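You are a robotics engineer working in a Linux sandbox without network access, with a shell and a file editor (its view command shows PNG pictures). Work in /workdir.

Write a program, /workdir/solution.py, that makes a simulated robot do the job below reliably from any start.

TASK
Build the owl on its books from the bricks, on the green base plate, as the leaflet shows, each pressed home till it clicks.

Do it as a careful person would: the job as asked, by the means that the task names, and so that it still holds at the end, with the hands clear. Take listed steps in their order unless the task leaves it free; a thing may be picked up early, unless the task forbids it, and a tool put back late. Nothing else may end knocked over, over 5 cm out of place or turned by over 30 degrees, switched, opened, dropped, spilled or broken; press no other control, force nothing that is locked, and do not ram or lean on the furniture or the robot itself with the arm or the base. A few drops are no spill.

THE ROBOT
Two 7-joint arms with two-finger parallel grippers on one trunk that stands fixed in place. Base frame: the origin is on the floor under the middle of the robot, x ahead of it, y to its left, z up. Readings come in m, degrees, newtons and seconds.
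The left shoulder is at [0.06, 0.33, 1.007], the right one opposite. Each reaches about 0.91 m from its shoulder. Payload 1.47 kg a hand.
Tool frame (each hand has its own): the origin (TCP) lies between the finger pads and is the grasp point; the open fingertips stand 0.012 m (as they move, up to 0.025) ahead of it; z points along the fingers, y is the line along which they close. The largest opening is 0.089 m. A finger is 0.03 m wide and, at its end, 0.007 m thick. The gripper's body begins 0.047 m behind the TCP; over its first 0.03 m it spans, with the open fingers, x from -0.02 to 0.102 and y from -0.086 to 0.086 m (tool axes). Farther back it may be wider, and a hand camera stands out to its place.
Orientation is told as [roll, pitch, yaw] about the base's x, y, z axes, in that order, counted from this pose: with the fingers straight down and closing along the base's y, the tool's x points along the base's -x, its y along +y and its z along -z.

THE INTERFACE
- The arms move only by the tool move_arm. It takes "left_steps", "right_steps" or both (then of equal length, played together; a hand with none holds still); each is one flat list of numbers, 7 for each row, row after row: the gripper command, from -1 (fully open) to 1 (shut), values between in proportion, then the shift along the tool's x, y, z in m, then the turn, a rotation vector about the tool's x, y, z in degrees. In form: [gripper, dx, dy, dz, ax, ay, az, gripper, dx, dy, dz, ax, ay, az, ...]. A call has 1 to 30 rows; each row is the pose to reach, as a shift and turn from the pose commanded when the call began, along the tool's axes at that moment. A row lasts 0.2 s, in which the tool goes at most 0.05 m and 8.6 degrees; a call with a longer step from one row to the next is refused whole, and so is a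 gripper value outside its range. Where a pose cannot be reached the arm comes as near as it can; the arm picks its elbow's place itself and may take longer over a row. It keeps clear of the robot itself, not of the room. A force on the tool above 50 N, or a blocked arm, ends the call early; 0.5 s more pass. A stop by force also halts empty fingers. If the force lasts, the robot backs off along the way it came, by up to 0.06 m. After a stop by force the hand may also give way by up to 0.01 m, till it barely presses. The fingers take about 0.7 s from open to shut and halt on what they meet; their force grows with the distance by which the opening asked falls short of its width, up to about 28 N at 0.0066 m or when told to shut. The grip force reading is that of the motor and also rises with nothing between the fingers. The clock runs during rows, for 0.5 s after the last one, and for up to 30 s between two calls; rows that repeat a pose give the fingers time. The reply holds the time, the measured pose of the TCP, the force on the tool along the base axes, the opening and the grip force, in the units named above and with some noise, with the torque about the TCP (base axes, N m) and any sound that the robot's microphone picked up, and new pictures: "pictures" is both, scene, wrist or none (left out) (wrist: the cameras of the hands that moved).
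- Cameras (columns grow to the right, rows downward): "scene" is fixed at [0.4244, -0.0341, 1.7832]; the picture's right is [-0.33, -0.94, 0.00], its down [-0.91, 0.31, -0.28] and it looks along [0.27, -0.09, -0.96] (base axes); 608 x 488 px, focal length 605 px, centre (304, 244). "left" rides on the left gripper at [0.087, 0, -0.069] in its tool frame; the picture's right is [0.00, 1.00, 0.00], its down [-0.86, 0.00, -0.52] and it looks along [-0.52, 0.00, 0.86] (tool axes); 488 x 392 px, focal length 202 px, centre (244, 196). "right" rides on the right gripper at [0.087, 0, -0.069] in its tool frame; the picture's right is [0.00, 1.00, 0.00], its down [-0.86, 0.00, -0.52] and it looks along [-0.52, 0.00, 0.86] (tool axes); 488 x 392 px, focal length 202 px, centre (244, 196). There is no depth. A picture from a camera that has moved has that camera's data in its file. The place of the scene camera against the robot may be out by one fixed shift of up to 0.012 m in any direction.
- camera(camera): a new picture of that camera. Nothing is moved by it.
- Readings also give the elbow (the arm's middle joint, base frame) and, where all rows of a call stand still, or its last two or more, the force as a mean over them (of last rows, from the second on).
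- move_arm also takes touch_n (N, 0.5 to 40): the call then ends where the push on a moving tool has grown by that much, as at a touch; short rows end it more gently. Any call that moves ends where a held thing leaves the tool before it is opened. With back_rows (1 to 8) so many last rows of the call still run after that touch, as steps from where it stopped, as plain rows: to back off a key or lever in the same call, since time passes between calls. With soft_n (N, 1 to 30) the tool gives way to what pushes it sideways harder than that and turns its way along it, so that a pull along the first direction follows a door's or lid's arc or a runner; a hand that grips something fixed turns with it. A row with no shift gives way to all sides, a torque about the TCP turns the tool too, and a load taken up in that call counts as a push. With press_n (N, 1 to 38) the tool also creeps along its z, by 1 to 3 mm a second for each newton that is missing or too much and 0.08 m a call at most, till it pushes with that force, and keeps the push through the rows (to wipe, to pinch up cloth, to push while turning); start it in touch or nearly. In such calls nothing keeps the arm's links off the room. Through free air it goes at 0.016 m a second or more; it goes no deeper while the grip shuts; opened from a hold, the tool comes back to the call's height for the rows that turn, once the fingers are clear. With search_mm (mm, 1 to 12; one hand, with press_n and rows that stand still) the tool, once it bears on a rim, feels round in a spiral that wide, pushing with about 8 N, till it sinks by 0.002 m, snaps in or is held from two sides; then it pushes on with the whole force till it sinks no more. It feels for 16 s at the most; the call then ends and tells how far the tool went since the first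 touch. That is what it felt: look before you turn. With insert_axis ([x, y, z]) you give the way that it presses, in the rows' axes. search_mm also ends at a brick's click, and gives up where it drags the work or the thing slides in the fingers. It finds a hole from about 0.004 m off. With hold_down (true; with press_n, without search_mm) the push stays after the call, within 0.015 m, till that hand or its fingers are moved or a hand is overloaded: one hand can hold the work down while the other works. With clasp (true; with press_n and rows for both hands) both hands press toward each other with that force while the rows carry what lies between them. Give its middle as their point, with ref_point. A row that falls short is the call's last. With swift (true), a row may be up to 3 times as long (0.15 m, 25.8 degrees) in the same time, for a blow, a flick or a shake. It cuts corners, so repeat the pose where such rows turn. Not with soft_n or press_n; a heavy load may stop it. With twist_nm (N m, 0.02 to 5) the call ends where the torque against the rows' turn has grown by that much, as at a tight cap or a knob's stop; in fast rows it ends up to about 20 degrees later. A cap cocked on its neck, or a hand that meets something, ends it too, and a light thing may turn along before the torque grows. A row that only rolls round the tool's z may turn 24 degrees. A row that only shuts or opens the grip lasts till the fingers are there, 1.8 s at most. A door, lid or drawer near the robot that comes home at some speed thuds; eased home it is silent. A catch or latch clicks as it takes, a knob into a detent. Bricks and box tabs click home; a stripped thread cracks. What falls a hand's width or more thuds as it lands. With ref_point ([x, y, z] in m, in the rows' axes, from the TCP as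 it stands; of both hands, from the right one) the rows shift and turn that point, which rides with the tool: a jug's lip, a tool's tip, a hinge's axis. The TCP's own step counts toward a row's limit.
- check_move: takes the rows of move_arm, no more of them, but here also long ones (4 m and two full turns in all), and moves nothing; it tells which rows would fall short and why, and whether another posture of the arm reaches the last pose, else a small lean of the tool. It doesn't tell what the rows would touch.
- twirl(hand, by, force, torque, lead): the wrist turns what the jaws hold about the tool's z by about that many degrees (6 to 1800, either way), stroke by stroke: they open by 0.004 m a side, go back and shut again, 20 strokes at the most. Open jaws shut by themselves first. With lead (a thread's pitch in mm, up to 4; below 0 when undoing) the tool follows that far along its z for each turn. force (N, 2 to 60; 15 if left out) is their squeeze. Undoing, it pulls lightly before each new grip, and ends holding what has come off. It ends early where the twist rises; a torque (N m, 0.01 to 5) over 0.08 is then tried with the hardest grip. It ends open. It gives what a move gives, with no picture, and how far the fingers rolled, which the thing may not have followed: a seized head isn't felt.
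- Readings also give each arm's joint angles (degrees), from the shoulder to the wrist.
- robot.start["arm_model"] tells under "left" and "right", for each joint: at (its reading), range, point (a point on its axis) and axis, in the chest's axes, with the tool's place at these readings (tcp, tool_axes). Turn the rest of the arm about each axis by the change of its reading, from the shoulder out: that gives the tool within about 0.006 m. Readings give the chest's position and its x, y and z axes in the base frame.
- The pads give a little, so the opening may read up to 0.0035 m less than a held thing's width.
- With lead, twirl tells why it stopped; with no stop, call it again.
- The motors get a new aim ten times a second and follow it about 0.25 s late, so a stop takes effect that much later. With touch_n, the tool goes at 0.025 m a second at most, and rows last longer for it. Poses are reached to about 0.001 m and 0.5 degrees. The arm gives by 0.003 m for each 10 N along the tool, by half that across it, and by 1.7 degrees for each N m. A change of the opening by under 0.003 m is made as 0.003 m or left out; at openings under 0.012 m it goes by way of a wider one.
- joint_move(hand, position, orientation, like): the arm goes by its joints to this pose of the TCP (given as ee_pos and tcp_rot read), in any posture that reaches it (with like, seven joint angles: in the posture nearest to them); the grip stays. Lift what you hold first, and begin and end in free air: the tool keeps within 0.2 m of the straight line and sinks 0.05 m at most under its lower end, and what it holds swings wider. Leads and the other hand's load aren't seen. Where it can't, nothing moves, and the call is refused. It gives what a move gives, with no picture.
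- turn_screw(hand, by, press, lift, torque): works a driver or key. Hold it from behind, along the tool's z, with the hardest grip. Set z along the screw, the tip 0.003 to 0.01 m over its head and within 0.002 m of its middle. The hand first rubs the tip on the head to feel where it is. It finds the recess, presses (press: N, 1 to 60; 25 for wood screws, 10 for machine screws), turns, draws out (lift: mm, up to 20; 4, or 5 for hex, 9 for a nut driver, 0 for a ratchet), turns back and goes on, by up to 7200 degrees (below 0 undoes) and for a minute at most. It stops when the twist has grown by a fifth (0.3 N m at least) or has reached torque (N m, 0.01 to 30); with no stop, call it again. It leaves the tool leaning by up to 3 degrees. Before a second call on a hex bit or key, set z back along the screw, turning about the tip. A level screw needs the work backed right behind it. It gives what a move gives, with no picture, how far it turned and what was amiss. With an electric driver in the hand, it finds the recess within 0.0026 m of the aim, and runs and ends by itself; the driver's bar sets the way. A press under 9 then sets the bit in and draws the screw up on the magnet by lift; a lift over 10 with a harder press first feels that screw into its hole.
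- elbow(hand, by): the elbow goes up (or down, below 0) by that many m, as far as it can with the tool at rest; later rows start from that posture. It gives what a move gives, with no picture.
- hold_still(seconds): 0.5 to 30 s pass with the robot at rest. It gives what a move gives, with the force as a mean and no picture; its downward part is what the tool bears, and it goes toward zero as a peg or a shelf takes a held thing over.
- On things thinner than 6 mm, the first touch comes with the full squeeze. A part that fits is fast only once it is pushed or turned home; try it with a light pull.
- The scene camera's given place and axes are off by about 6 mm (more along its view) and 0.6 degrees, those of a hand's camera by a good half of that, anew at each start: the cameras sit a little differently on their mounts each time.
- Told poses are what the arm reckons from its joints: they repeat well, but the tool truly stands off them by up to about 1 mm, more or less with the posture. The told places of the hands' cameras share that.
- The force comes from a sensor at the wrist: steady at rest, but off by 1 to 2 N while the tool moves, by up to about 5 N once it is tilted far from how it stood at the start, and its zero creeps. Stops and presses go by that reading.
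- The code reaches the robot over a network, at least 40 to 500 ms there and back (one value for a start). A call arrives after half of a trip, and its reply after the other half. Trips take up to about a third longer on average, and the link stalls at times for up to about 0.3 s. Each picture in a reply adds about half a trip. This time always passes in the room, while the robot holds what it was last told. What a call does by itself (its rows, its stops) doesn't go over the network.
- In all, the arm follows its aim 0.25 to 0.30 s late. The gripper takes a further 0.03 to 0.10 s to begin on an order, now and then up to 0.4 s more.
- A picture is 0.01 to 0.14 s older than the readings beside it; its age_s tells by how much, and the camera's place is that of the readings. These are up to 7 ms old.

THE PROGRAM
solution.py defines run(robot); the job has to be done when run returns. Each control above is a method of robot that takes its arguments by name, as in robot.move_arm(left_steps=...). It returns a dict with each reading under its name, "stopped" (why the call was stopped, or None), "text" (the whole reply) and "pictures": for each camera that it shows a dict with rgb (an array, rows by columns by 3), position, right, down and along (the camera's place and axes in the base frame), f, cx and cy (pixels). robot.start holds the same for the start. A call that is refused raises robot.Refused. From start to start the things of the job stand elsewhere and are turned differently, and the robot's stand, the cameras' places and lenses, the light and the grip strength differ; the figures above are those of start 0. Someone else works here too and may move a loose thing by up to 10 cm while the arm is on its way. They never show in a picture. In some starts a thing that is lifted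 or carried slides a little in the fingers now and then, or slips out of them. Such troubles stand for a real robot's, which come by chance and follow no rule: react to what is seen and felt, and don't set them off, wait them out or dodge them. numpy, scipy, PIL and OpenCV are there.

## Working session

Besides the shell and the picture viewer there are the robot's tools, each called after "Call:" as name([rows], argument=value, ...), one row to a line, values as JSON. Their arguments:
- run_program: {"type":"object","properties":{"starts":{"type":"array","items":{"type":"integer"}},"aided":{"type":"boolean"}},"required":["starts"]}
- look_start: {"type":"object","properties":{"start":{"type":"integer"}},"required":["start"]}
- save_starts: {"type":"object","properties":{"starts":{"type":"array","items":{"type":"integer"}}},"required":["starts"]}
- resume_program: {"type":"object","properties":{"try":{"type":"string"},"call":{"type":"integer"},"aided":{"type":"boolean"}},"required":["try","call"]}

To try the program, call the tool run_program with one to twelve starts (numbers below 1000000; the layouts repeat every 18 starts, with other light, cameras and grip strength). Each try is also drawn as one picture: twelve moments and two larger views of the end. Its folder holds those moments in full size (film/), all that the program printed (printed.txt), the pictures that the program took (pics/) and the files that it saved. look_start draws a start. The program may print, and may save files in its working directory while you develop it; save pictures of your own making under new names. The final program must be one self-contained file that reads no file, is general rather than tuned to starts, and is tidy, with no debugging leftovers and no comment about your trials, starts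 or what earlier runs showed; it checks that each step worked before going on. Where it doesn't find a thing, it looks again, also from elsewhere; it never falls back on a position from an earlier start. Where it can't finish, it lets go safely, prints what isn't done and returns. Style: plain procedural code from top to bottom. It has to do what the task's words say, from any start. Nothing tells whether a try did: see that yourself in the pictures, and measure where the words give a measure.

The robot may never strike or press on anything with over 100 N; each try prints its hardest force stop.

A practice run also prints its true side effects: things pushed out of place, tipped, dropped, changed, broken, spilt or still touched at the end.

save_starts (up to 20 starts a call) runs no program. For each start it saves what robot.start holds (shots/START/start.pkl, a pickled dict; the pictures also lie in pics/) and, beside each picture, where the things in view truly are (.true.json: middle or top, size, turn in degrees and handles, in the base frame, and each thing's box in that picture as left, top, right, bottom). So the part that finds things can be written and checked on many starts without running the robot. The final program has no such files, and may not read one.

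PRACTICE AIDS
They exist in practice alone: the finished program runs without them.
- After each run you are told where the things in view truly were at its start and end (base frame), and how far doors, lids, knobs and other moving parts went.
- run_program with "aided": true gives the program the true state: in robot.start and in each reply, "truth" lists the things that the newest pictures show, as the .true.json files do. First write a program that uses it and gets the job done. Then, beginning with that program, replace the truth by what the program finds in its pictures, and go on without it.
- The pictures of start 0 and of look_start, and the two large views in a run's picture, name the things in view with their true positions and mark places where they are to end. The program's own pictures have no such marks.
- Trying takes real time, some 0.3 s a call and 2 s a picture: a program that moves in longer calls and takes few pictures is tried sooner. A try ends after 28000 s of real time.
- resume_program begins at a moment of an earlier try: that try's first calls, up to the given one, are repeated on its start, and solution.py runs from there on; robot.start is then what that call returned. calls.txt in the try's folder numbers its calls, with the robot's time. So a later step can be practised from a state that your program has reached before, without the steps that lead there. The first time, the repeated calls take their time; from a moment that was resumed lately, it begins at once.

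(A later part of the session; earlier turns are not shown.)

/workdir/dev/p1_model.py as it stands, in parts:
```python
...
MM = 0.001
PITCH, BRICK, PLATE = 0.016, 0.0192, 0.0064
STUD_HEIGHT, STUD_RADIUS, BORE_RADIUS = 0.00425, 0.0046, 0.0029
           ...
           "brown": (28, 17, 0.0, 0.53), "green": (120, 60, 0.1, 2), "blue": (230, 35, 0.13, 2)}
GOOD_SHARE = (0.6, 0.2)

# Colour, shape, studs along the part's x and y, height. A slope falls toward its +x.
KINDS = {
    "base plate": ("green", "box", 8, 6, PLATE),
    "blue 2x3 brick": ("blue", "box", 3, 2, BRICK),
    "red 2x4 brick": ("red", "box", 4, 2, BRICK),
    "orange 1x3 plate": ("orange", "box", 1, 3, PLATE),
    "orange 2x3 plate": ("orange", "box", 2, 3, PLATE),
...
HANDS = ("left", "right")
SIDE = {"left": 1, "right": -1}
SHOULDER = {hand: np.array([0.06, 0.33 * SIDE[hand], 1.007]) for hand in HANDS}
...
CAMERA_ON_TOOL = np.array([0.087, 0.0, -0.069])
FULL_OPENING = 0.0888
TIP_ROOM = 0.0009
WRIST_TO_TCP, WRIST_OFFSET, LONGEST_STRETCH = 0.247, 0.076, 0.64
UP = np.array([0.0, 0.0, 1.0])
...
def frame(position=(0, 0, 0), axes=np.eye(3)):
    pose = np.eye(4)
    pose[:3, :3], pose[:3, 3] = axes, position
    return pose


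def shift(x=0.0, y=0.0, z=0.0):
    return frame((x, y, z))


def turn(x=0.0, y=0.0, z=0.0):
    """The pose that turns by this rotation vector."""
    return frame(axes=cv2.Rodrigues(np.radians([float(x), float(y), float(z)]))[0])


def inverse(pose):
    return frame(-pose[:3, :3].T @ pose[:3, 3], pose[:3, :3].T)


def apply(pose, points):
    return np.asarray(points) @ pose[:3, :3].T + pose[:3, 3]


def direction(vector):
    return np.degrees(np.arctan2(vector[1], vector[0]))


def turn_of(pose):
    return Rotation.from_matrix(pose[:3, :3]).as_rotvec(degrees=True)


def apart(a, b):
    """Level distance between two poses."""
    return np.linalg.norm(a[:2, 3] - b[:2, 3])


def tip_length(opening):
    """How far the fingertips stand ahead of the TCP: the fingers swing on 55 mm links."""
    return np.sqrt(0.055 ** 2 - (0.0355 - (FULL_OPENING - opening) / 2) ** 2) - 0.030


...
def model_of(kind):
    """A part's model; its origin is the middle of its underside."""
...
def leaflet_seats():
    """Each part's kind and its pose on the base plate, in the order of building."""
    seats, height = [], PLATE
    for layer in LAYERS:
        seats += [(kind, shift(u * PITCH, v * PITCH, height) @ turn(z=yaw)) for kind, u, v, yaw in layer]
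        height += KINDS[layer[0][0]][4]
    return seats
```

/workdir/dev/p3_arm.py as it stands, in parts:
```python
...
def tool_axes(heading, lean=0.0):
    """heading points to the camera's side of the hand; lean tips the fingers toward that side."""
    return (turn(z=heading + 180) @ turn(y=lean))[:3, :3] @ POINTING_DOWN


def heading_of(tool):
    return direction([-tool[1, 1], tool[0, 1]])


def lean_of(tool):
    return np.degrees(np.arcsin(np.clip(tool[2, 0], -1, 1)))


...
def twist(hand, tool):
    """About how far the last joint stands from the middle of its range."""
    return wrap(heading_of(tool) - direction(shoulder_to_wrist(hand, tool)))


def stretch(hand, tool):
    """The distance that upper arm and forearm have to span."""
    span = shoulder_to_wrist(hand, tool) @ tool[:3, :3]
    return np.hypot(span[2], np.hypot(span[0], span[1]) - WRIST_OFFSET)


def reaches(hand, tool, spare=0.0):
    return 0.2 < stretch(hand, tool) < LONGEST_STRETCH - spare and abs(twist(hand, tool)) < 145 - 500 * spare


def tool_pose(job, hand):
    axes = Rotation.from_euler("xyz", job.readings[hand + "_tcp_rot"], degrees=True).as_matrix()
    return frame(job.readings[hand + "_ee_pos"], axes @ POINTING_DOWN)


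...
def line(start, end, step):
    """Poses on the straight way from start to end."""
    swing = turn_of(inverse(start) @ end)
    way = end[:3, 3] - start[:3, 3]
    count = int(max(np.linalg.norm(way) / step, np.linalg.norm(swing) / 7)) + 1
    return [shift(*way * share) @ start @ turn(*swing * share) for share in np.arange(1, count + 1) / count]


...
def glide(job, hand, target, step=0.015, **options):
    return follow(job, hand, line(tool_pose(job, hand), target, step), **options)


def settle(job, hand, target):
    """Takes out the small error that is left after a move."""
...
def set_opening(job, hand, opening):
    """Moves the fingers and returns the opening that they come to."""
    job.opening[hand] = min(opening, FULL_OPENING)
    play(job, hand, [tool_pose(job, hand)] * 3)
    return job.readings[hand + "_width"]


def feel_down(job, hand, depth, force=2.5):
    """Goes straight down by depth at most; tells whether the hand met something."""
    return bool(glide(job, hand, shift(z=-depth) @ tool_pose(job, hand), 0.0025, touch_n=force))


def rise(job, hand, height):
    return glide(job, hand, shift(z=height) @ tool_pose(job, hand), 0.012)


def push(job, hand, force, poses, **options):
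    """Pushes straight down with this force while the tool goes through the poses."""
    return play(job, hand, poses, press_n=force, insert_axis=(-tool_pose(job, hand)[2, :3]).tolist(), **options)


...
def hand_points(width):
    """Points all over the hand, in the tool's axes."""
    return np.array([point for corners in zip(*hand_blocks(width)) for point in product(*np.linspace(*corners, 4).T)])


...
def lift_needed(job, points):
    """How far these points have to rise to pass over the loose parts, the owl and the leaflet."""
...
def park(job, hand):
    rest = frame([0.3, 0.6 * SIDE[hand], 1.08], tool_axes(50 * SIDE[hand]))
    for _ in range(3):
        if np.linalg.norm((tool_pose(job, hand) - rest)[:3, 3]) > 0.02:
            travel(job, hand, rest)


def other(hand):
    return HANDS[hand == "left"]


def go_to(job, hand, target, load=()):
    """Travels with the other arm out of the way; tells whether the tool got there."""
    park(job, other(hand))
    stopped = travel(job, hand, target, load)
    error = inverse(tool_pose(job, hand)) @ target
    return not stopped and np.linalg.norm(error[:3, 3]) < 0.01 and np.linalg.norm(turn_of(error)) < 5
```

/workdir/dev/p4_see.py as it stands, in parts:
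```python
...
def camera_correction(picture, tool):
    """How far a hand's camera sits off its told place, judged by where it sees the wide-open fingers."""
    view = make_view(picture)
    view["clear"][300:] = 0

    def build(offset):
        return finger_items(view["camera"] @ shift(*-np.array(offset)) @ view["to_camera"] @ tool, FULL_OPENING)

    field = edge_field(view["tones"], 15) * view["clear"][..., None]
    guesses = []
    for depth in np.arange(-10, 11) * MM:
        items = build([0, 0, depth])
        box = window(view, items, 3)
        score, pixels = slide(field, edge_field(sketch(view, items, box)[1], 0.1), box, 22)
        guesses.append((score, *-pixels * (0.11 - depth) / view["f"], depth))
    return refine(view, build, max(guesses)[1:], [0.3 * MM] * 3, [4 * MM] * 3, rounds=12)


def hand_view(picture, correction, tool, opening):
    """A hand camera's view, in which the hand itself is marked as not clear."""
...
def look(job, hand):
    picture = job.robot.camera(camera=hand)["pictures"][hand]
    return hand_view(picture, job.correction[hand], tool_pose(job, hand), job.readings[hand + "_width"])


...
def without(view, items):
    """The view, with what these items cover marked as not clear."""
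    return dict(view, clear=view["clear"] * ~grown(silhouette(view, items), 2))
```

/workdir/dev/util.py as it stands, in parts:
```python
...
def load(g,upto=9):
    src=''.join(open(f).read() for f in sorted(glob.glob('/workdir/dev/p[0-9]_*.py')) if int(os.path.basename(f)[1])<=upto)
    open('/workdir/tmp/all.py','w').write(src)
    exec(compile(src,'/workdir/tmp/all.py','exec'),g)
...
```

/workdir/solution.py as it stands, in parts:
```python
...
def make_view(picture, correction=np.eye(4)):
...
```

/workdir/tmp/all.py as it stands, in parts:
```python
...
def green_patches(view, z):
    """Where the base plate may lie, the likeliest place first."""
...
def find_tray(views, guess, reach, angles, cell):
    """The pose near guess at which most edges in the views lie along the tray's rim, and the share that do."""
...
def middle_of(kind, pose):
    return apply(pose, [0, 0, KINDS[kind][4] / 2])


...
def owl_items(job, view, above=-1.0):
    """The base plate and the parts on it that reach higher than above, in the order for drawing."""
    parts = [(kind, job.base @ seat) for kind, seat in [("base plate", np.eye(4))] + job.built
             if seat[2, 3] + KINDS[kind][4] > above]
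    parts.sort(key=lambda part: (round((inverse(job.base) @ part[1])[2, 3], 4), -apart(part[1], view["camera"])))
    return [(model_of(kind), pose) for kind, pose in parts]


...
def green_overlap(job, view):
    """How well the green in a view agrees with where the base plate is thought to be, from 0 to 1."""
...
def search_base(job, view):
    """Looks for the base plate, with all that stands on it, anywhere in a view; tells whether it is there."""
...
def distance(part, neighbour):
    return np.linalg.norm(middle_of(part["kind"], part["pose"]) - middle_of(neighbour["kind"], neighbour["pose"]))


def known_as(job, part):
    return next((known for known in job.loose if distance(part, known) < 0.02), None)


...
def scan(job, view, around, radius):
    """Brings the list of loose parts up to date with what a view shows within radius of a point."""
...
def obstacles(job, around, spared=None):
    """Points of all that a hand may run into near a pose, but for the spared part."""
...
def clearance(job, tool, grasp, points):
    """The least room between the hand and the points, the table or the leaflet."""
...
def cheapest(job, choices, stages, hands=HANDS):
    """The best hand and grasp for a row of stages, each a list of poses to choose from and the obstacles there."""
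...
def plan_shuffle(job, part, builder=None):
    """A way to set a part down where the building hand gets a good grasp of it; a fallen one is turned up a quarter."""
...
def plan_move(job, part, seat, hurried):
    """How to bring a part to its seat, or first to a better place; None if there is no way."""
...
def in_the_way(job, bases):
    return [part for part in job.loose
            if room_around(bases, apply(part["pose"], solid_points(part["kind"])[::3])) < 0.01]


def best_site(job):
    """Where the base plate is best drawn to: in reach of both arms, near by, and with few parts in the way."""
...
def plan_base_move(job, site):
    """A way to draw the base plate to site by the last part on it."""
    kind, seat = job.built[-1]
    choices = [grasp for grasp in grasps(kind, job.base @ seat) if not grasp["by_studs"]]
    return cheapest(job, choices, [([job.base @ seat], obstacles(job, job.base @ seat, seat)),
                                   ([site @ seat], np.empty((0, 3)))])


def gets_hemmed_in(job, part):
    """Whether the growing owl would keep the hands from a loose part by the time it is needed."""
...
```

```bash
cd /workdir && cat > dev/p7_act.py <<'E'


# ---------------------------------------------------------------- looking around

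class Unfinished(Exception):
    """The job can't go on."""


def view_pose(job, hand, point, away, swing=0, load=()):
    """A safe pose from which the hand's camera sees the point at about this distance, ahead of the fingers."""
    for lean in range(12, 49, 6):
        axes = tool_axes(direction(point - SHOULDER[hand]) + swing, lean)
        tool = frame(point - axes @ (CAMERA_ON_TOOL + away * np.array([-0.24, 0, 0.97])), axes)
        bulk = np.vstack([hand_points(FULL_OPENING), np.reshape(load, (-1, 3))])
        tool = shift(z=max(lift_needed(job, apply(tool, bulk)), 0)) @ tool
        if stretch(hand, tool) < LONGEST_STRETCH:
            break
    return tool


def nearer_hand(point):
    return HANDS[int(point[1] < 0)]


def open_wide(job, hand):
    if job.opening[hand] < FULL_OPENING:
        set_opening(job, hand, FULL_OPENING)


def overviews(job):
    """Views of the whole table: the scene camera's, then the hands' from high up."""
    yield make_view(job.robot.camera(camera="scene")["pictures"]["scene"])
    for hand, y in product(HANDS, (0.15, -0.1)):
        go_to(job, hand, frame([0.45, y * SIDE[hand], 1.1], tool_axes(-15 * SIDE[hand], 35)))
        yield look(job, hand)


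def find_workplace(job):
    """Finds the tray and the base plate roughly."""
    for hand in HANDS:
        park(job, hand)
    for view in overviews(job):
        for patch in green_patches(view, TABLE_HEIGHT)[:3]:
            tray, share = find_tray([view], frame(patch[:3, 3]), 0.13, range(-45, 46), 0.003)
            if share > 0.25:
                job.tray, job.base = tray, patch
                return
    raise Unfinished("the tray with the base plate wasn't found")


def survey(job):
    """Has both hands look the tray over, to set their cameras right and to find base plate, rim and parts."""
    views = []
    for hand in HANDS:
        shots = []
        for point, away in [(job.base[:3, 3], 0.24)] + [(apply(job.tray, [x, y * SIDE[hand], 0]), 0.28) for x, y in VIEWPOINTS]:
            go_to(job, hand, view_pose(job, hand, point, away))
            shots.append((job.robot.camera(camera=hand)["pictures"][hand], tool_pose(job, hand)))
        job.correction[hand] = shift(*np.median([camera_correction(*shot) for shot in shots], axis=0))
        views.append([hand_view(picture, job.correction[hand], tool, FULL_OPENING) for picture, tool in shots])
    views = [view for pair in zip(*views) for view in pair]
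    heights = [job.base[2, 3] for view in views[:2] if search_base(job, view)]
    if not heights:
        find_base_again(job, nearer_hand(job.base[:3, 3]))
    job.tray[2, 3] = job.base[2, 3] = np.mean(heights or job.base[2, 3])
    job.base = job.base @ turn(z=180 * (job.base[0, 1] < 0))
    job.tray, _ = find_tray(views, job.tray, 0.048, np.arange(-2.4, 2.5, 0.2), 0.0015)
    for view in views:
        scan(job, view, view["camera"][:3, 3], 0.28)


def find_base_again(job, hand, load=()):
    for away, swing in ((0.26, 0), (0.3, 50), (0.3, -50), (0.38, 0)):
        go_to(job, hand, view_pose(job, hand, job.base[:3, 3], away, swing, load), load)
        if search_base(job, look(job, hand)):
            return
    raise Unfinished("the base plate wasn't found")


def spare_parts(job, kind):
    """The loose parts of a kind, those that stand upright and near the owl first."""
    parts = [part for part in job.loose if part["kind"] == kind]
    return sorted(parts, key=lambda part: apart(part["pose"], job.base) - part["pose"][2, 2])


def look_for(job, kind, near):
    """Looks around, from a point outward, till a part of this kind turns up."""
    points = [apply(job.tray, [x, y * side, 0]) for x, y in VIEWPOINTS + ((-0.05, 0.05), (0.05, 0.48)) for side in (1, -1)]
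    points = [near] + sorted(points, key=lambda point: np.linalg.norm(point - near))
    doubtful = sorted((part for part in job.loose if kind in part["votes"]),
                      key=lambda part: part["votes"][kind] / max(part["votes"].values()), reverse=True)
    stops = [(near, 0.24, 0)] + [(part["pose"][:3, 3] + [0.06, 0, 0], 0.17, 0) for part in doubtful[:2]]
    for point, away, swing in stops + [(point, 0.25, swing) for swing in (35, -35) for point in points]:
        hand = nearer_hand(point)
        open_wide(job, hand)
        go_to(job, hand, view_pose(job, hand, np.append(point[:2], job.tray[2, 3]), away, swing))
        view = look(job, hand)
        scan(job, view, view["camera"][:3, 3], 0.28)
        if spare_parts(job, kind):
            return
    raise Unfinished(f"no {kind} was found")


# ---------------------------------------------------------------- handling parts

def inspect(job, part, planner):
    """Looks at a part from close above; returns it as it lies now and the planner's plan for it, or two Nones."""
    plan = planner(part)
    middle = middle_of(part["kind"], part["pose"])
    hand = plan["hand"] if plan else nearer_hand(middle)
    tool = plan["poses"][0] @ inverse(plan["hold"]) if plan else view_pose(job, hand, middle + [0.05, 0, 0], 0.17)
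    open_wide(job, hand)
    lift = max(lift_needed(job, apply(tool, hand_points(FULL_OPENING))), 0)
    wide = {"width": FULL_OPENING, "gap": 0.0}
    if plan and clearance(job, shift(z=0.03) @ tool, wide, obstacles(job, part["pose"])) > 0.004:
        lift = 0.03
    go_to(job, hand, shift(z=lift) @ tool)
    seen = [new for new in scan(job, look(job, hand), middle, 0.085) if new["kind"] == part["kind"] and distance(new, part) < 0.02]
    plan = planner(seen[0]) if seen else None
    return (seen[0], plan) if plan else (None, None)


def holds(job, plan):
    return abs(job.readings[plan["hand"] + "_width"] - plan["width"]) < 0.003


def let_go(job, plan):
    set_opening(job, plan["hand"], max(plan["width"], job.readings[plan["hand"] + "_width"]) + 2 * plan["gap"])
    rise(job, plan["hand"], 0.04)


def take_hold(job, kind, plan):
    """Closes the fingers on the part; tells whether they hold it. For a plate they first feel for the ground."""
    hand, tool = plan["hand"], plan["poses"][0] @ inverse(plan["hold"])
    opening = plan["width"] + 2 * plan["gap"]
    above = shift(z=0.028) @ tool
    job.opening[hand] = opening
    if apart(tool_pose(job, hand), above) > 0.02 or np.linalg.norm(turn_of(inverse(above) @ tool_pose(job, hand))) > 12:
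        if not go_to(job, hand, above):
            return False
    glide(job, hand, above)
    settle(job, hand, above)
    growth = (tip_length(plan["width"]) - tip_length(opening)) * -tool[2, 2]
    if KINDS[kind][4] == PLATE:
        met = feel_down(job, hand, 0.028 + growth + 0.005)
        landed = tool_pose(job, hand)[2, 3] + growth + (0.0004 if plan["by_studs"] else TIP_ROOM) - tool[2, 3]
        tool = shift(z=landed) @ tool
        arrived = met and abs(landed) < 0.003
    else:
        feel_down(job, hand, 0.028, 4)
        arrived = tool_pose(job, hand)[2, 3] - tool[2, 3] < 0.003
    if arrived:
        settle(job, hand, tool)
        set_opening(job, hand, 0.0)
    if not (arrived and holds(job, plan)):
        let_go(job, plan)
        return False
    return True


def load_of(kind, plan):
    return apply(plan["hold"], model_of(kind)["outline"])


def check_hold(job, view, kind, plan):
    """Measures how the part sits in the fingers and notes it in the plan; returns how well the picture agrees."""
    model, tool = model_of(kind), view["tool"]
    pivot = tool @ shift(z=tip_length(plan["width"]) - 0.005)
    spin = 8 if KINDS[kind][1:3] == ("round", 2) else 0
    motion, match = fit(view, [(model, tool @ plan["hold"])], pivot, [2, 0.4, 2, 0, 4, spin], rounds=12)
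    plan["hold"] = inverse(tool) @ motion @ tool @ plan["hold"]
    return match


def set_down(job, kind, plan, pose):
    """Lowers the held part to pose till it rests, and lets go."""
    hand = plan["hand"]
    feel_down(job, hand, tool_pose(job, hand)[2, 3] - (pose @ inverse(plan["hold"]))[2, 3] + 0.006)
    let_go(job, plan)


def carry_aside(job, kind, plan, pose):
    """Carries the held part to pose on the tray and leaves it there."""
    go_to(job, plan["hand"], shift(z=0.03) @ pose @ inverse(plan["hold"]), load_of(kind, plan))
    if holds(job, plan):
        set_down(job, kind, plan, pose)
        job.loose.append({"kind": kind, "pose": pose, "votes": {kind: 1.5}})
    else:
        note_loss(job, plan["hand"])


def note_loss(job, hand):
    job.fumbles += 1
    job.last_seen = tool_pose(job, hand)[:3, 3]
    open_wide(job, hand)


def fetch(job, part, planner):
    """Picks a part up as the planner has it; returns the plan, or None if the hand stays empty."""
    job.last_seen = part["pose"][:3, 3]
    part, plan = inspect(job, part, planner)
    if plan is None or not take_hold(job, part["kind"], plan):
        return None
    job.loose = [known for known in job.loose if known is not part]
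    return plan


def sight_seat(job, view, kind, seat, plan):
    """Measures where the owl stands, by the parts around the seat; tells whether it is about where it was."""
    view = without(view, [(model_of(kind), view["tool"] @ plan["hold"])])
    earlier = job.base
    motion, match = fit(view, owl_items(job, view, seat[2, 3] - 0.03), job.base @ seat, [3, 3, 0.5, 0, 0, 2], 6)
    job.base = motion @ job.base
    if match > 0.15 and green_overlap(job, view) > 0.75:
        return True
    job.base = earlier
    return False


def press_in(job, hand, target):
    """Stirs the held part onto the studs and pushes ever harder; tells whether it came down to them."""
    for height in (tool_pose(job, hand)[2, 3] - target[2, 3], 0.008):
        glide(job, hand, shift(z=height) @ target, touch_n=5)
    settle(job, hand, shift(z=0.008) @ target)
    feel_down(job, hand, 0.012, 2)
    start, clicks = tool_pose(job, hand), job.clicks
    if start[2, 3] - target[2, 3] > 0.0075:
        return False
    stir = 0.003 * np.sin(np.linspace(0, np.pi, 29)) * np.exp(2j * np.pi * np.arange(29) / 7)
    push(job, hand, 4, [shift(way.real, way.imag) @ start for way in stir])
    for force in (8, 12, 16, 20, 24):
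        if job.clicks > clicks or tool_pose(job, hand)[2, 3] < start[2, 3] - 0.0055:
            break
        push(job, hand, force, [tool_pose(job, hand)] * 5, soft_n=1)
    ease_off(job, hand)
    return True


def ease_off(job, hand):
    push(job, hand, 1, [tool_pose(job, hand)] * 8, soft_n=1)


def seat_part(job, kind, seat, plan):
    """Carries the held part to its seat, presses it in and lets go; tells whether it was left there."""
    hand = plan["hand"]
    aim = inverse(job.base) @ plan["poses"][1]
    for _ in range(4):
        above = shift(z=0.03) @ job.base @ aim @ inverse(plan["hold"])
        back = shift(*-0.035 * tool_axes(heading_of(above))[:, 0]) @ above
        go_to(job, hand, back if reaches(hand, back) else above, load_of(kind, plan))
        if not holds(job, plan):
            note_loss(job, hand)
            return False
        view = look(job, hand)
        check_hold(job, view, kind, plan)
        if not sight_seat(job, view, kind, seat, plan):
            find_base_again(job, hand, load_of(kind, plan))
        elif press_in(job, hand, job.base @ aim @ inverse(plan["hold"])):
            job.base = shift(*(tool_pose(job, hand) @ plan["hold"] - job.base @ aim)[:2, 3]) @ job.base
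            let_go(job, plan)
            return True
    raise Unfinished(f"the {kind} doesn't go onto its seat")


def press_from_above(job, kind, seat):
    """Presses on the studs of a part with the shut fingers, over the studs that bear it, till it clicks."""
    below = np.vstack([apply(pose, model_of(name)["studs"]) for name, pose in [("base plate", np.eye(4))] + job.built])
    studs = apply(seat, model_of(kind)["studs"])
    borne = [stud for stud in studs if np.linalg.norm(below - stud + KINDS[kind][4] * UP, axis=1).min() < MM]
    spot = job.base @ frame(np.mean(borne, axis=0) + (STUD_HEIGHT + MM) * UP)
    choices = []
    for heading, lean in product((0, 90, 180, 270), (0, 8, 16, 24, 32)):
        axes = tool_axes(direction(spot[:, 0]) + heading, lean)
        tool = frame(spot[:3, 3] + 0.015 * axes[2, 0] * UP, axes) @ shift(z=-tip_length(0))
        choices.append({"hold": inverse(tool) @ spot, "width": 0.0, "gap": 0.0, "cost": lean / 4 + 2 * (heading % 180 == 0)})
    plan = cheapest(job, choices, [([spot], obstacles(job, spot))], [job.working]) or \
        cheapest(job, choices, [([spot], obstacles(job, spot))])
    if plan is None:
        return
    hand, clicks = plan["hand"], job.clicks
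    set_opening(job, hand, 0.0)
    if go_to(job, hand, shift(z=0.012) @ spot @ inverse(plan["hold"])) and feel_down(job, hand, 0.02):
        for force in (10, 20, 29, 38, 38):
            if job.clicks == clicks:
                push(job, hand, force, [tool_pose(job, hand)] * 7, soft_n=1)
        ease_off(job, hand)
    rise(job, hand, 0.03)


def add_part(job, kind, seat):
    for attempt in range(12):
        if not spare_parts(job, kind):
            look_for(job, kind, job.last_seen)
        plan = fetch(job, spare_parts(job, kind)[0], lambda part: plan_move(job, part, seat, attempt > 3))
        clicks = job.clicks
        if plan and not plan["seats"]:
            carry_aside(job, kind, plan, plan["poses"][1])
        elif plan and seat_part(job, kind, seat, plan):
            job.built.append((kind, seat))
            if job.clicks == clicks:
                press_from_above(job, kind, seat)
            if job.clicks > clicks:
                return
            raise Unfinished(f"the {kind} didn't click")
    raise Unfinished(f"the {kind} couldn't be brought to its seat")


def move_aside(job, parts):
    for part in parts:
        plan = fetch(job, known_as(job, part) or part, lambda seen: plan_shuffle(job, seen))
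        if plan:
            carry_aside(job, part["kind"], plan, plan["poses"][1])


def arrange_site(job):
    """Draws the base plate into the reach of both arms, and clears away parts that the owl would hem in."""
    site = best_site(job)
    if site is not job.base:
        job.base_way = line(job.base, site, 0.02)
        move_aside(job, in_the_way(job, job.base_way))
        job.base_way = []
        draw_base(job, site)
    move_aside(job, [part for part in job.loose if gets_hemmed_in(job, part)])


def draw_base(job, site):
    kind, seat = job.built[-1]
    hand = nearer_hand(job.base[:3, 3])
    open_wide(job, hand)
    find_base_again(job, hand)
    plan = plan_base_move(job, site)
    if plan and take_hold(job, kind, plan):
        hand = plan["hand"]
        rise(job, hand, 0.002)
        glide(job, hand, shift(z=0.002) @ plan["poses"][1] @ inverse(plan["hold"]), 0.005, touch_n=8)
        job.base = shift(*(tool_pose(job, hand) @ plan["hold"] - plan["poses"][1])[:2, 3]) @ site
        set_down(job, kind, plan, job.base @ seat)
        open_wide(job, hand)
        find_base_again(job, hand)


def run(robot):
    job = SimpleNamespace(robot=robot, readings=robot.start, opening=dict.fromkeys(HANDS, FULL_OPENING),
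                          correction=dict.fromkeys(HANDS, np.eye(4)), tray=shift(1.5, 0, TABLE_HEIGHT), base=None,
                          base_way=[], built=[], loose=[], last_seen=None, working=None, clicks=0, fumbles=0)
    seats = leaflet_seats()
    try:
        find_workplace(job)
        survey(job)
        job.last_seen, arranged = job.base[:3, 3], None
        for kind, seat in seats:
            if job.built and (arranged is None or apart(arranged, job.base) > 0.025):
                arrange_site(job)
                arranged = job.base
            add_part(job, kind, seat)
    except (Unfinished, robot.Refused) as trouble:
        print(f"Not finished: {trouble}. Still to go on: {', '.join(kind for kind, _ in seats[len(job.built):])}.")
    for hand in HANDS:
        park(job, hand)
E
python - <<'E'
import re
def sub(f,a,b):
    s=open(f).read(); assert a in s,(f,a); open(f,'w').write(s.replace(a,b))
sub('dev/p4_see.py',"[4 * MM] * 3, rounds=12)","[4 * MM] * 3, rounds=12)[0]")
sub('dev/p1_model.py',"GOOD_SHARE = (0.6, 0.2)\n","""
# A table's usual height, for the first look, and the points on each half of the tray that a hand looks at.
TABLE_HEIGHT = 0.75
VIEWPOINTS = ((0.05, 0.2), (0.05, 0.36), (-0.06, 0.41))
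""")
sub('dev/p3_arm.py',"    park(job, other(hand))\n","    park(job, other(hand))\n    job.working = hand\n")
E
cat > dev/hook.py <<'E'


# ======== dev hook
import pickle, time, traceback, functools
np.set_printoptions(suppress=True,precision=2,linewidth=200)
_F=[None]; _LOG=[]; _J=[None]; _T0=time.time(); _N=[0]
def _six(P): return np.r_[P[:3,3]*1e3,turn_of(P)].round(1)
def say(*a): print(*[round(float(x),3) if isinstance(x,(float,np.floating)) else ' '.join(str(x).split()) for x in a],file=_F[0],flush=True)
def _state(job): return {k:v for k,v in vars(job).items() if k not in('robot','readings')}
class _Robot:
    def __init__(s,r): s.r=r; s.start=r.start; s.Refused=r.Refused
    def __getattr__(s,n):
        def f(**k):
            r=getattr(s.r,n)(**k); _N[0]+=1
            if n=='camera':
                job=_J[0]; h=k['camera']; pic=dict(r['pictures'][h])
                _LOG.append(pickle.loads(pickle.dumps(dict(tag=f"{traceback.extract_stack()[-3].name} b{len(job.built)}",call=_N[0],hand=h,pic=pic,truth=r.get('truth'),job=_state(job),read={a:b for a,b in job.readings.items() if a not in('pictures','truth','text')})))); say('  pic',len(_LOG)-1,'call',_N[0])
            else:
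                if r.get('heard') : say('    heard',r['heard'])
                if r.get('stopped') and not k.get('touch_n'): say('    STOP',r['stopped'][:150])
            return r
        return f
def _wrap(name,before=None,after=None):
    g=globals()
    if name not in g: return
    f=g[name]
    @functools.wraps(f)
    def w(job,*a,**k):
        _J[0]=job; m=before and before(job,*a); r=f(job,*a,**k)
        if after: after(m,r,job,*a)
        return r
    g[name]=w
def _pl(p):
    if not p: return None
    t=p['poses'][0]@inverse(p['hold'])
    return f"{p['hand']} lean {lean_of(t):.0f} tw {twist(p['hand'],t):.0f} w {p['width']*1e3:.0f} gap {p['gap']*1e3:.0f} cost {p['cost']:.1f}/{p['total']:.1f} seats {p.get('seats')} at {t[:2,3].round(3).tolist()}"
_wrap('find_workplace')
_wrap('survey',None,lambda m,r,job:say('survey base',_six(job.base),'tray',_six(job.tray),len(job.loose),'odd',{k:n for k in KINDS if (n:=sum(p['kind']==k for p in job.loose)-sum(q==k for q,_ in leaflet_seats()))}))
def _snap(job,kind,seat):
    say(f'#{len(job.built)}',kind,'call',_N[0],'t',round(time.time()-_T0)); _S[_N[0]]=pickle.dumps(_state(job))
_S={}
_wrap('add_part',_snap)
_wrap('inspect',None,lambda m,r,job,part,pl:say('  inspect',part['kind'],r[0] and f"moved {distance(r[0],part)*1e3:.1f} up {r[0]['pose'][2,2]:.1f} share {r[0]['share']:.2f} match {r[0]['match']:.2f}",_pl(r[1])) )
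_wrap('take_hold',None,lambda m,r,job,kind,p:say('  take',r if r else 'FAIL',job.readings[p['hand']+'_width']*1e3,_six(p['hold']@inverse(p['poses'][0])@tool_pose(job,p['hand'])),job.readings[p['hand']+'_ft_force']))
_wrap('check_hold',lambda job,v,k,p:p['hold'],lambda m,r,job,v,k,p:say('  hold',r,((p['hold']-m)[:3,3]*1e3).round(1),turn_of(p['hold']@inverse(m)).round(1)))
_G={}
_wrap('green_overlap',None,lambda m,r,job,v:_G.update(ov=r))
_f=fit
def fit(*a,**k): r=_f(*a,**k); _G['m']=r[1]; return r
_wrap('sight_seat',lambda job,*a:job.base,lambda m,r,job,v,k,s,p:say('  sight',r if r else 'FAIL',_G['m'],_G.get('ov'),_six(inverse(m@s)@job.base@s)))
_wrap('search_base',None,lambda m,r,job,v:say('  search_base',r if r else 'FAIL',_G.get('m'),_G.get('ov'),_six(job.base)))
_wrap('press_in',lambda job,h,t,*a:_G.update(t=t))
_wrap('press_from_above',lambda job,k,s:(say('  TOP PRESS'),_G.update(t=shift(z=KINDS[k][4]+STUD_HEIGHT+tip_length(0))@job.base@s)))
def _rel(job,h): return ((tool_pose(job,h)-_G['t'])[:3,3]@tool_axes(heading_of(tool_pose(job,h)))*[1e3,1e3,-1e3]).round(1)
_wrap('push',lambda job,h,*a:_rel(job,h),lambda m,r,job,h,F,poses:say('    push',F,m if F in(4,10) else '',_rel(job,h),job.readings[h+'_ft_force']))
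_wrap('go_to',None,lambda m,r,job,h,t,*a:r or say('  GOTO FAIL',h,_six(inverse(t)@tool_pose(job,h)),job.readings[h+'_joint angles'],round(twist(h,t)),stretch(h,t)))
for _n in('look_for','note_loss','draw_base','move_aside','carry_aside','find_base_again'): _wrap(_n,lambda job,*a,_n=_n:say(' ',_n.upper(),len(a[0]) if _n=='move_aside' else ''))
_run=run
def run(robot):
    _F[0]=open('out.txt','w')
    try: _run(_Robot(robot))
    except Exception: say(traceback.format_exc()); print('CRASH',traceback.format_exc()[-400:])
    finally:
        say('END built',len(_J[0].built),'calls',_N[0],'t',round(time.time()-_T0)); pickle.dump(_LOG,open('log.pkl','wb')); pickle.dump(_S,open('states.pkl','wb'))
E
cat > dev/build.sh <<'E'
#!/bin/bash
# dev/build.sh [final]
cd /workdir; cat dev/p[0-9]_*.py > solution.py; [ "$1" = final ] || cat dev/hook.py >> solution.py; python -c "import solution" && python -m pyflakes solution.py 2>/dev/null | head
E
chmod +x dev/build.sh; dev/build.sh; cat > dev/sub.py <<'E'
import glob
def sub(a,b):
    fs=[f for f in sorted(glob.glob('/workdir/dev/p[0-9]_*.py'))+['/workdir/dev/hook.py'] if a in open(f).read()]
    assert len(fs)==1 and open(fs[0]).read().count(a)==1,(fs,a[:80])
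    s=open(fs[0]).read(); open(fs[0],'w').write(s.replace(a,b))
def func(name,new):
    """replace the top-level function"""
    import re
    for f in sorted(glob.glob('/workdir/dev/p[0-9]_*.py')):
        s=open(f).read(); m=re.search(r'^def '+name+r'\(.*?(?=^\n\n\S|\Z)',s,re.S|re.M)
        if m:
            t=s[:m.start()]+new.strip('\n')+'\n'+s[m.end():] if new.strip() else s[:m.start()].rstrip('\n')+'\n'+s[m.end():]
            open(f,'w').write(t); return
    raise KeyError(name)
E
```

```text
(no output)
```

Call:
run_program(starts=[17,12,0], aided=true)

```text
start 17: the program ran to its end; ended at 417 s after 172 calls; force stops 0; side effects: none; picture: runs/008_start17/film.png
truly, at the start (base frame, m): green base plate middle [0.491, 0.095, 0.743], turned -72.0 degrees; blue two-by-three brick middle [0.545, -0.161, 0.75], turned 91.0 degrees; blue two-by-three brick middle [0.674, -0.269, 0.75], turned 85.0 degrees; red two-by-four brick middle [0.429, 0.385, 0.75], turned -75.0 degrees; orange one-by-three building plate middle [0.462, 0.247, 0.743], turned -127.0 degrees; brown two-by-two building plate middle [0.484, -0.157, 0.743], turned 141.0 degrees; orange one-by-three building plate middle [0.522, 0.237, 0.743], turned -78.0 degrees; brown two-by-four brick middle [0.604, -0.1, 0.75], turned -85.0 degrees; brown two-by-two brick middle [0.68, -0.169, 0.75], turned -65.0 degrees; white two-by-two brick middle [0.52, -0.282, 0.75], turned 110.0 degrees; brown two-by-two brick middle [0.506, -0.358, 0.75], turned -24.0 degrees; brown two-by-two sloped brick middle [0.553, 0.466, 0.75], turned -127.0 degrees; white two-by-two brick middle [0.54, -0.084, 0.75], turned -88.0 degrees; brown two-by-two sloped brick middle [0.625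, 0.199, 0.75], turned -23.0 degrees; orange two-by-three building plate middle [0.65, 0.293, 0.743], turned 77.0 degrees; brown two-by-four building plate middle [0.495, 0.359, 0.743], turned 92.0 degrees
truly, at the end (base frame, m): 
Not finished: the orange 1x3 plate didn't click. Still to go on: orange 1x3 plate, brown 2x4 brick, white 2x2 brick, brown 2x2 brick, brown 2x2 brick, white 2x2 brick, brown slope, brown slope, orange 2x3 plate, brown 2x4 plate, yellow round brick, yellow round brick, brown 2x4 plate, brown round brick, brown round brick.

start 12: the program ran to its end; ended at 614 s after 281 calls; force stops 0; side effects: none; picture: runs/008_start12/film.png
truly, at the start (base frame, m): green base plate middle [0.532, -0.024, 0.748], turned 158.0 degrees; blue two-by-three brick middle [0.507, -0.27, 0.754], turned 79.0 degrees; blue two-by-three brick middle [0.568, -0.437, 0.754], turned 140.0 degrees; red two-by-four brick middle [0.576, 0.227, 0.754], turned -86.0 degrees; orange one-by-three building plate middle [0.493, 0.098, 0.748], turned 39.0 degrees; brown two-by-two building plate middle [0.569, -0.301, 0.748], turned 85.0 degrees; orange one-by-three building plate middle [0.706, 0.327, 0.748], turned 30.0 degrees; brown two-by-four brick middle [0.608, -0.188, 0.754], turned 149.0 degrees; brown two-by-two brick middle [0.462, -0.212, 0.754], turned -156.0 degrees; white two-by-two brick middle [0.431, -0.403, 0.754], turned 147.0 degrees; brown two-by-two brick middle [0.582, -0.378, 0.754], turned 115.0 degrees; brown two-by-two sloped brick middle [0.523, 0.344, 0.754], turned -144.0 degrees; white two-by-two brick middle [0.631, -0.311, 0.754], turned -80.0 degrees; brown two-by-two sloped brick middle [0.571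, 0.112, 0.754], turned 94.0 degrees; orange two-by-three building plate middle [0.64, 0.142, 0.748], turned 84.0 degrees; brown two-by-four building plate middle [0.696, 0.18, 0.748], turned 78.0 degrees
truly, at the end (base frame, m): green base plate middle [0.526, -0.022, 0.748], turned 158.0 degrees; blue two-by-three brick middle [0.503, -0.013, 0.761], turned 158.0 degrees; blue two-by-three brick middle [0.548, -0.031, 0.761], turned 158.0 degrees; red two-by-four brick middle [0.526, -0.022, 0.78], turned -22.0 degrees; orange one-by-three building plate middle [0.5, -0.021, 0.793], turned -112.0 degrees; brown two-by-two building plate middle [0.526, -0.022, 0.793], turned 68.0 degrees; orange one-by-three building plate middle [0.545, -0.039, 0.793], turned 68.0 degrees; brown two-by-four brick middle [0.526, -0.022, 0.806], turned 158.0 degrees; brown two-by-two brick middle [0.455, 0.014, 0.759], turned -81.0 degrees; white two-by-two brick middle [0.431, -0.403, 0.754], turned 147.0 degrees; brown two-by-two brick middle [0.583, -0.378, 0.754], turned 115.0 degrees; brown two-by-two sloped brick middle [0.523, 0.344, 0.754], turned -144.0 degrees; white two-by-two brick middle [0.526, -0.022, 0.825], turned -112.0 degrees; brown two-by-two sloped brick middle [0.571, 0.112, 0.754], turned 94.0 degrees; orange two-by-three building plate middle [0.64, 0.142, 0.748], turned 84.0 degrees; brown two-by-four building plate middle [0.696, 0.18, 0.748], turned 78.0 degrees
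Not finished: the brown 2x2 brick didn't click. Still to go on: brown 2x2 brick, white 2x2 brick, brown slope, brown slope, orange 2x3 plate, brown 2x4 plate, yellow round brick, yellow round brick, brown 2x4 plate, brown round brick, brown round brick.

start 0: the program ran to its end; ended at 464 s after 197 calls; force stops 0; side effects: none; picture: runs/008_start0/film.png
truly, at the start (base frame, m): green base plate middle [0.718, -0.129, 0.754], turned -165.0 degrees; blue two-by-three brick middle [0.642, -0.232, 0.761], turned -9.0 degrees; blue two-by-three brick middle [0.543, -0.436, 0.761], turned 52.0 degrees; red two-by-four brick middle [0.645, 0.285, 0.761], turned -93.0 degrees; orange one-by-three building plate middle [0.562, 0.166, 0.754], turned -91.0 degrees; brown two-by-two building plate middle [0.685, -0.321, 0.754], turned 91.0 degrees; orange one-by-three building plate middle [0.592, 0.121, 0.754], turned 93.0 degrees; brown two-by-four brick middle [0.75, -0.311, 0.761], turned 3.0 degrees; brown two-by-two brick middle [0.62, -0.498, 0.761], turned 88.0 degrees; white two-by-two brick middle [0.547, -0.343, 0.761], turned -70.0 degrees; brown two-by-two brick middle [0.653, -0.409, 0.761], turned 91.0 degrees; brown two-by-two sloped brick middle [0.7, 0.288, 0.761], turned -5.0 degrees; white two-by-two brick middle [0.703, -0.256, 0.761], turned 120.0 degrees; brown two-by-two sloped brick middle [0.685, 0.117, 0.761], turned 70.0 degrees; orange two-by-three building plate middle [0.742, 0.091, 0.754], turned 90.0 degrees; brown two-by-four building plate middle [0.621, 0.211, 0.754], turned -161.0 degrees
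truly, at the end (base frame, m): green base plate middle [0.611, -0.024, 0.754], turned -150.0 degrees; blue two-by-three brick middle [0.631, -0.012, 0.767], turned 30.0 degrees; blue two-by-three brick middle [0.59, -0.036, 0.767], turned 30.0 degrees; red two-by-four brick middle [0.611, -0.024, 0.787], turned 30.0 degrees; orange one-by-three building plate middle [0.562, 0.166, 0.754], turned -91.0 degrees; brown two-by-two building plate middle [0.611, -0.024, 0.799], turned 119.0 degrees; orange one-by-three building plate middle [0.678, 0.031, 0.754], turned 130.0 degrees; brown two-by-four brick middle [0.75, -0.311, 0.761], turned 3.0 degrees; brown two-by-two brick middle [0.62, -0.498, 0.761], turned 88.0 degrees; white two-by-two brick middle [0.547, -0.343, 0.761], turned -70.0 degrees; brown two-by-two brick middle [0.653, -0.409, 0.761], turned 91.0 degrees; brown two-by-two sloped brick middle [0.7, 0.288, 0.761], turned -5.0 degrees; white two-by-two brick middle [0.703, -0.256, 0.761], turned 120.0 degrees; brown two-by-two sloped brick middle [0.685, 0.117, 0.761], turned 70.0 degrees; orange two-by-three building plate middle [0.742, 0.091, 0.754], turned 90.0 degrees; brown two-by-four building plate middle [0.621, 0.211, 0.754], turned -161.0 degrees
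Not finished: the orange 1x3 plate didn't click. Still to go on: orange 1x3 plate, brown 2x4 brick, white 2x2 brick, brown 2x2 brick, brown 2x2 brick, white 2x2 brick, brown slope, brown slope, orange 2x3 plate, brown 2x4 plate, yellow round brick, yellow round brick, brown 2x4 plate, brown round brick, brown round brick.
```

```bash
cd /workdir; grep -v "pic \|inspect\|push 1 " runs/008_start12/out.txt | sed 's/^ *//' | awk '/^push/{printf "%s | ", $0; next}1' | cut -c1-330
```

```text
search_base True 0.466 1.0 [532.7 -23.1 741.3 0. 0. 157.5]
search_base True 0.486 1.0 [533.4 -25.5 742.3 0. 0. 157.5]
survey base [533.4 -25.5 741.8 0. 0. -22.5] tray [583.1 -58.9 741.8 0. 0. -9.2] 20 odd {}
#0 blue 2x3 brick call 22 t 64
take True 47.5 [-0.3 -0.2 0.4 -0.2 0.3 0. ] [0.4, -0.2, 0.1]
hold 0.375 [-0.1 0.2 -0.1] [ 0. -0. -0.]
sight True 0.433 1.0 [-0.2 0.6 1.2 0. 0. -0. ]
push 4 [0. 0.2 2.8] [0.9 0.1 1.6] [-1.1, -0.3, 4.3] | push 8  [0.9 0.1 1.5] [0.1, -0.1, 7.9] | push 12  [0.8 0.2 1.1] [0.4, -0.3, 10.6] | heard click
push 16  [ 0.6 0.1 -1.6] [-2.6, -1.0, 16.2] | MOVE_ASIDE 0
#1 blue 2x3 brick call 47 t 154
take True 31.7 [ 0.1 0.1 -0.4 0.1 -0.1 -0.4] [0.1, 0.2, 0.3]
hold 0.326 [-0.6 0.4 0.1] [ 0. 0.4 -0. ]
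sight True 0.448 1.0 [-1. 1.2 -0.3 0. 0. 0.6]
push 4 [ 0.1 -0.6 3.6] [-1.6 -1. 2.6] [-2.4, -0.5, 5.5] | push 8  [-1.5 -0.9 2.6] [-1.5, -0.3, 8.3] | push 12  [-1.7 -0.7 2.5] [0.5, 0.6, 10.1] | heard click
push 16  [-1.6 -0.5 -0.3] [0.9, 0.9, 12.5] | #2 red 2x4 brick call 71 t 237
take True 31.7 [ 0.1 0.6 -0.8 -0.3 0.1 -0.2] [-0.1, -0.6, -0.2]
hold 0.226 [-0.1 0.1 0.5] [-0. -0.4 -0. ]
sight True 0.383 0.992 [ 0.6 1.2 -0.9 0. 0. -0. ]
push 4 [0. 0.2 3.6] [ 0.2 -1.3 3.2] [-0.2, 1.0, 4.3] | push 8  [ 0.2 -1.3 3.2] [-0.6, 0.5, 7.0] | push 12  [ 0.2 -1.4 3. ] [-0.3, 0.8, 11.0] | push 16  [-0. -1.5 2.8] [-0.5, -0.8, 14.3] | push 20  [-0.3 -1.6 2.7] [1.6, -1.0, 17.5] | heard click
push 24  [-0.2 -1.6 -0.3] [-0.3, 0.4, 23.2] | #3 brown 2x2 plate call 100 t 346
take True 31.7 [ 0.5 -0.1 -0.9 -0.2 -0. 0.2] [0.5, -0.1, -0.2]
hold 0.409 [-1.9 0.4 1.9] [-0. 0.1 0. ]
sight True 0.313 0.987 [ 0.9 -1.5 2.3 0. 0. 0. ]
push 4 [-0.3 -0.2 1.1] [-1.2 0.2 -0.3] [-1.9, -1.6, 5.4] | push 8  [-1.1 0.3 -0.3] [-1.1, -0.1, 7.8] | push 12  [-1.3 0.3 -2.5] [0.4, 0.0, 9.0] | heard click
push 16  [-1.3 0.3 -3.5] [2.4, -0.1, 14.6] | #4 orange 1x3 plate call 128 t 447
take True 47.5 [ 0.2 -0.3 -0.4 -0.3 0.2 -0.1] [0.6, 0.0, -0.3]
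hold 0.393 [-1.2 0.4 0.7] [-0. -0.6 0. ]
sight True 0.315 1.0 [ 2.4 -0.4 -0.4 0. 0. 0.5]
push 4 [0.2 0.1 3.8] [-0.8 -0.4 -2.4] [0.5, 0.7, 4.2] | TOP PRESS
heard click
push 10 [ 8.5 0.9 -1.2] [ 8.6 0.8 -1.5] [1.5, -0.4, 9.2] | #5 orange 1x3 plate call 159 t 544
take True 47.5 [-0.2 -0.6 -0.3 0. 0. -0.1] [0.0, -0.3, -0.1]
hold 0.266 [-0.5 0.2 0.9] [-0. 2.7 -0. ]
sight True 0.323 0.996 [ 2. 1.6 -0.9 0. 0. 0.2]
push 4 [ 0.1 -0.2 2.4] [-0.1 -1.2 -1.2] [-0.4, 0.2, 2.9] | push 8  [-0.2 -1.3 -1.2] [0.8, -0.4, 5.7] | push 12  [-0.2 -1.3 -1.4] [-0.8, 0.1, 11.8] | heard click
push 16  [-0.2 -1.3 -2.4] [0.2, -0.3, 14.7] | #6 brown 2x4 brick call 187 t 643
take True 31.7 [ 0.2 -0.6 -0.7 0.1 0.1 -0. ] [0.7, 0.5, -0.2]
hold 0.294 [0.4 0.5 0.3] [-0. 0. -0.]
sight True 0.374 0.978 [ 1.3 -1.3 0.6 0. 0. 0.1]
push 4 [-0.1 -0.4 2.4] [-0.8 -0.3 2.3] [-1.5, 0.0, 5.1] | push 8  [-0.8 -0.3 2.3] [-0.4, -0.4, 8.1] | push 12  [-0.9 -0.3 2.2] [0.6, -0.6, 11.0] | push 16  [-0.9 -0.2 2. ] [0.7, -1.0, 16.4] | push 20  [-1. -0.1 1.4] [-0.3, -0.7, 19.7] | heard click
push 24  [-1.1 -0.4 -1.3] [0.4, -1.2, 24.0] | #7 white 2x2 brick call 217 t 743
take True 31.7 [ 0.1 0.6 0.7 0. -0.2 0.3] [0.4, 0.0, 0.3]
hold 0.252 [ 1.5 0.2 -2.7] [-0. 1. 0.]
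sight True 0.373 0.987 [ 0.3 -0.2 -0.5 0. 0. -0.2]
push 4 [ 0.1 -0.3 5.4] [-1. 0.5 4. ] [-1.4, -2.1, 5.2] | push 8  [-1.1 0.5 4. ] [-0.6, -0.7, 7.5] | push 12  [-1. 0.7 1.9] [0.0, -0.7, 9.5] | heard click
push 16  [-1.3 0.8 1.1] [0.2, -0.1, 14.8] | #8 brown 2x2 brick call 244 t 837
take True 31.7 [-0.1 -0.3 -0.6 0.1 -0. -0.2] [0.0, -0.1, -0.5]
hold 0.389 [-0.9 -0.1 1.3] [0. 0.3 0. ]
sight True 0.406 0.985 [-1.2 0.9 0.8 0. 0. 0.2]
push 4 [-3.2 -0.4 -8.6] [-2.9 -2.5 -9.7] [-0.9, 1.2, 4.3] | push 8  [-3. -2.6 -9.7] [-0.9, 1.3, 8.5] | push 12  [-3.1 -2.5 -9.8] [-1.6, 0.4, 11.2] | push 16  [-3.3 -2.5 -9.9] [-1.8, 1.8, 17.1] | push 20  [ -3.6 -2.6 -10.4] [-0.1, 0.2, 18.1] | push 24  [ -3.8 -2.6 -10.7] [0.0, 0.5, 22.2] | TOP PRESS
END built 9 calls 281 t 953
```

```bash
cd /workdir && for s in 17 0; do sed -n '/^#4/,$p' runs/008_start$s/out.txt | sed 's/^ *//' ; done; grep -B1 heard runs/008_start{17,0}/out.txt | grep push | awk '{printf "%s ",$3}'
```

```text
#4 orange 1x3 plate call 140 t 504
pic 17 call 143
inspect orange 1x3 plate moved 2.2 up 1.0 share 0.78 match 0.48 left lean 0 tw 24 w 47 gap 6 cost 2.1/4.0 seats True at [0.513, 0.234]
take True 47.5 [ 0. 0.1 -0.4 -0.1 -0.1 -0.1] [-0.3, 0.2, 0.0]
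pic 18 call 152
hold 0.381 [-1.3 0.2 1.1] [-0. 1. 0.]
sight True 0.353 1.0 [ 1.6 -0.2 0.1 0. 0. -0. ]
push 4 [ 1.1 -0.1 3.9] [ 0. -0.9 1.4] [-0.3, 0.9, 4.4]
push 8  [ 0.1 -1. 1.3] [-1.2, 0.0, 7.8]
push 12  [-0. -1. 1.1] [-1.2, 0.6, 12.9]
push 16  [ 0. -0.5 0.6] [-0.4, 0.8, 15.6]
push 20  [ 0.1 -0.4 -1.3] [-1.0, 0.1, 17.9]
push 24  [ 0.4 -1.1 -3.9] [-1.9, 1.0, 23.7]
push 1  [-2.7 1.6 -3.1] [1.7, 0.3, 1.0]
TOP PRESS
END built 5 calls 172 t 627
#4 orange 1x3 plate call 162 t 559
pic 19 call 166
inspect orange 1x3 plate moved 0.5 up 1.0 share 0.72 match 0.48 left lean 0 tw 24 w 47 gap 6 cost 2.1/4.1 seats True at [0.602, 0.122]
take True 47.6 [ 0.2 0.5 -0.7 -0.2 0.4 0.2] [0.3, 0.2, -0.4]
pic 20 call 177
hold 0.37 [-2.2 -0.1 1.8] [-0. 0.7 0. ]
sight True 0.275 0.993 [-3.2 0.6 -0.7 0. 0. -0.4]
push 4 [ 0.1 -0.4 1.4] [1.1 0.8 1.4] [-0.9, 1.3, 4.9]
push 8  [1.2 1.1 1.4] [-0.2, 0.8, 7.7]
push 12  [1.4 1.1 1.2] [-0.5, 0.6, 12.3]
push 16  [ 1.9 0.8 -0.7] [-0.4, 1.4, 14.6]
push 20  [ 1.7 0.4 -8. ] [-2.2, 1.5, 17.5]
push 1  [ 0.1 -2. -7.6] [1.9, -0.8, 1.8]
TOP PRESS
END built 5 calls 197 t 684
[-2. [ [ [-0.6 [ [-0.8 [ [ 
```

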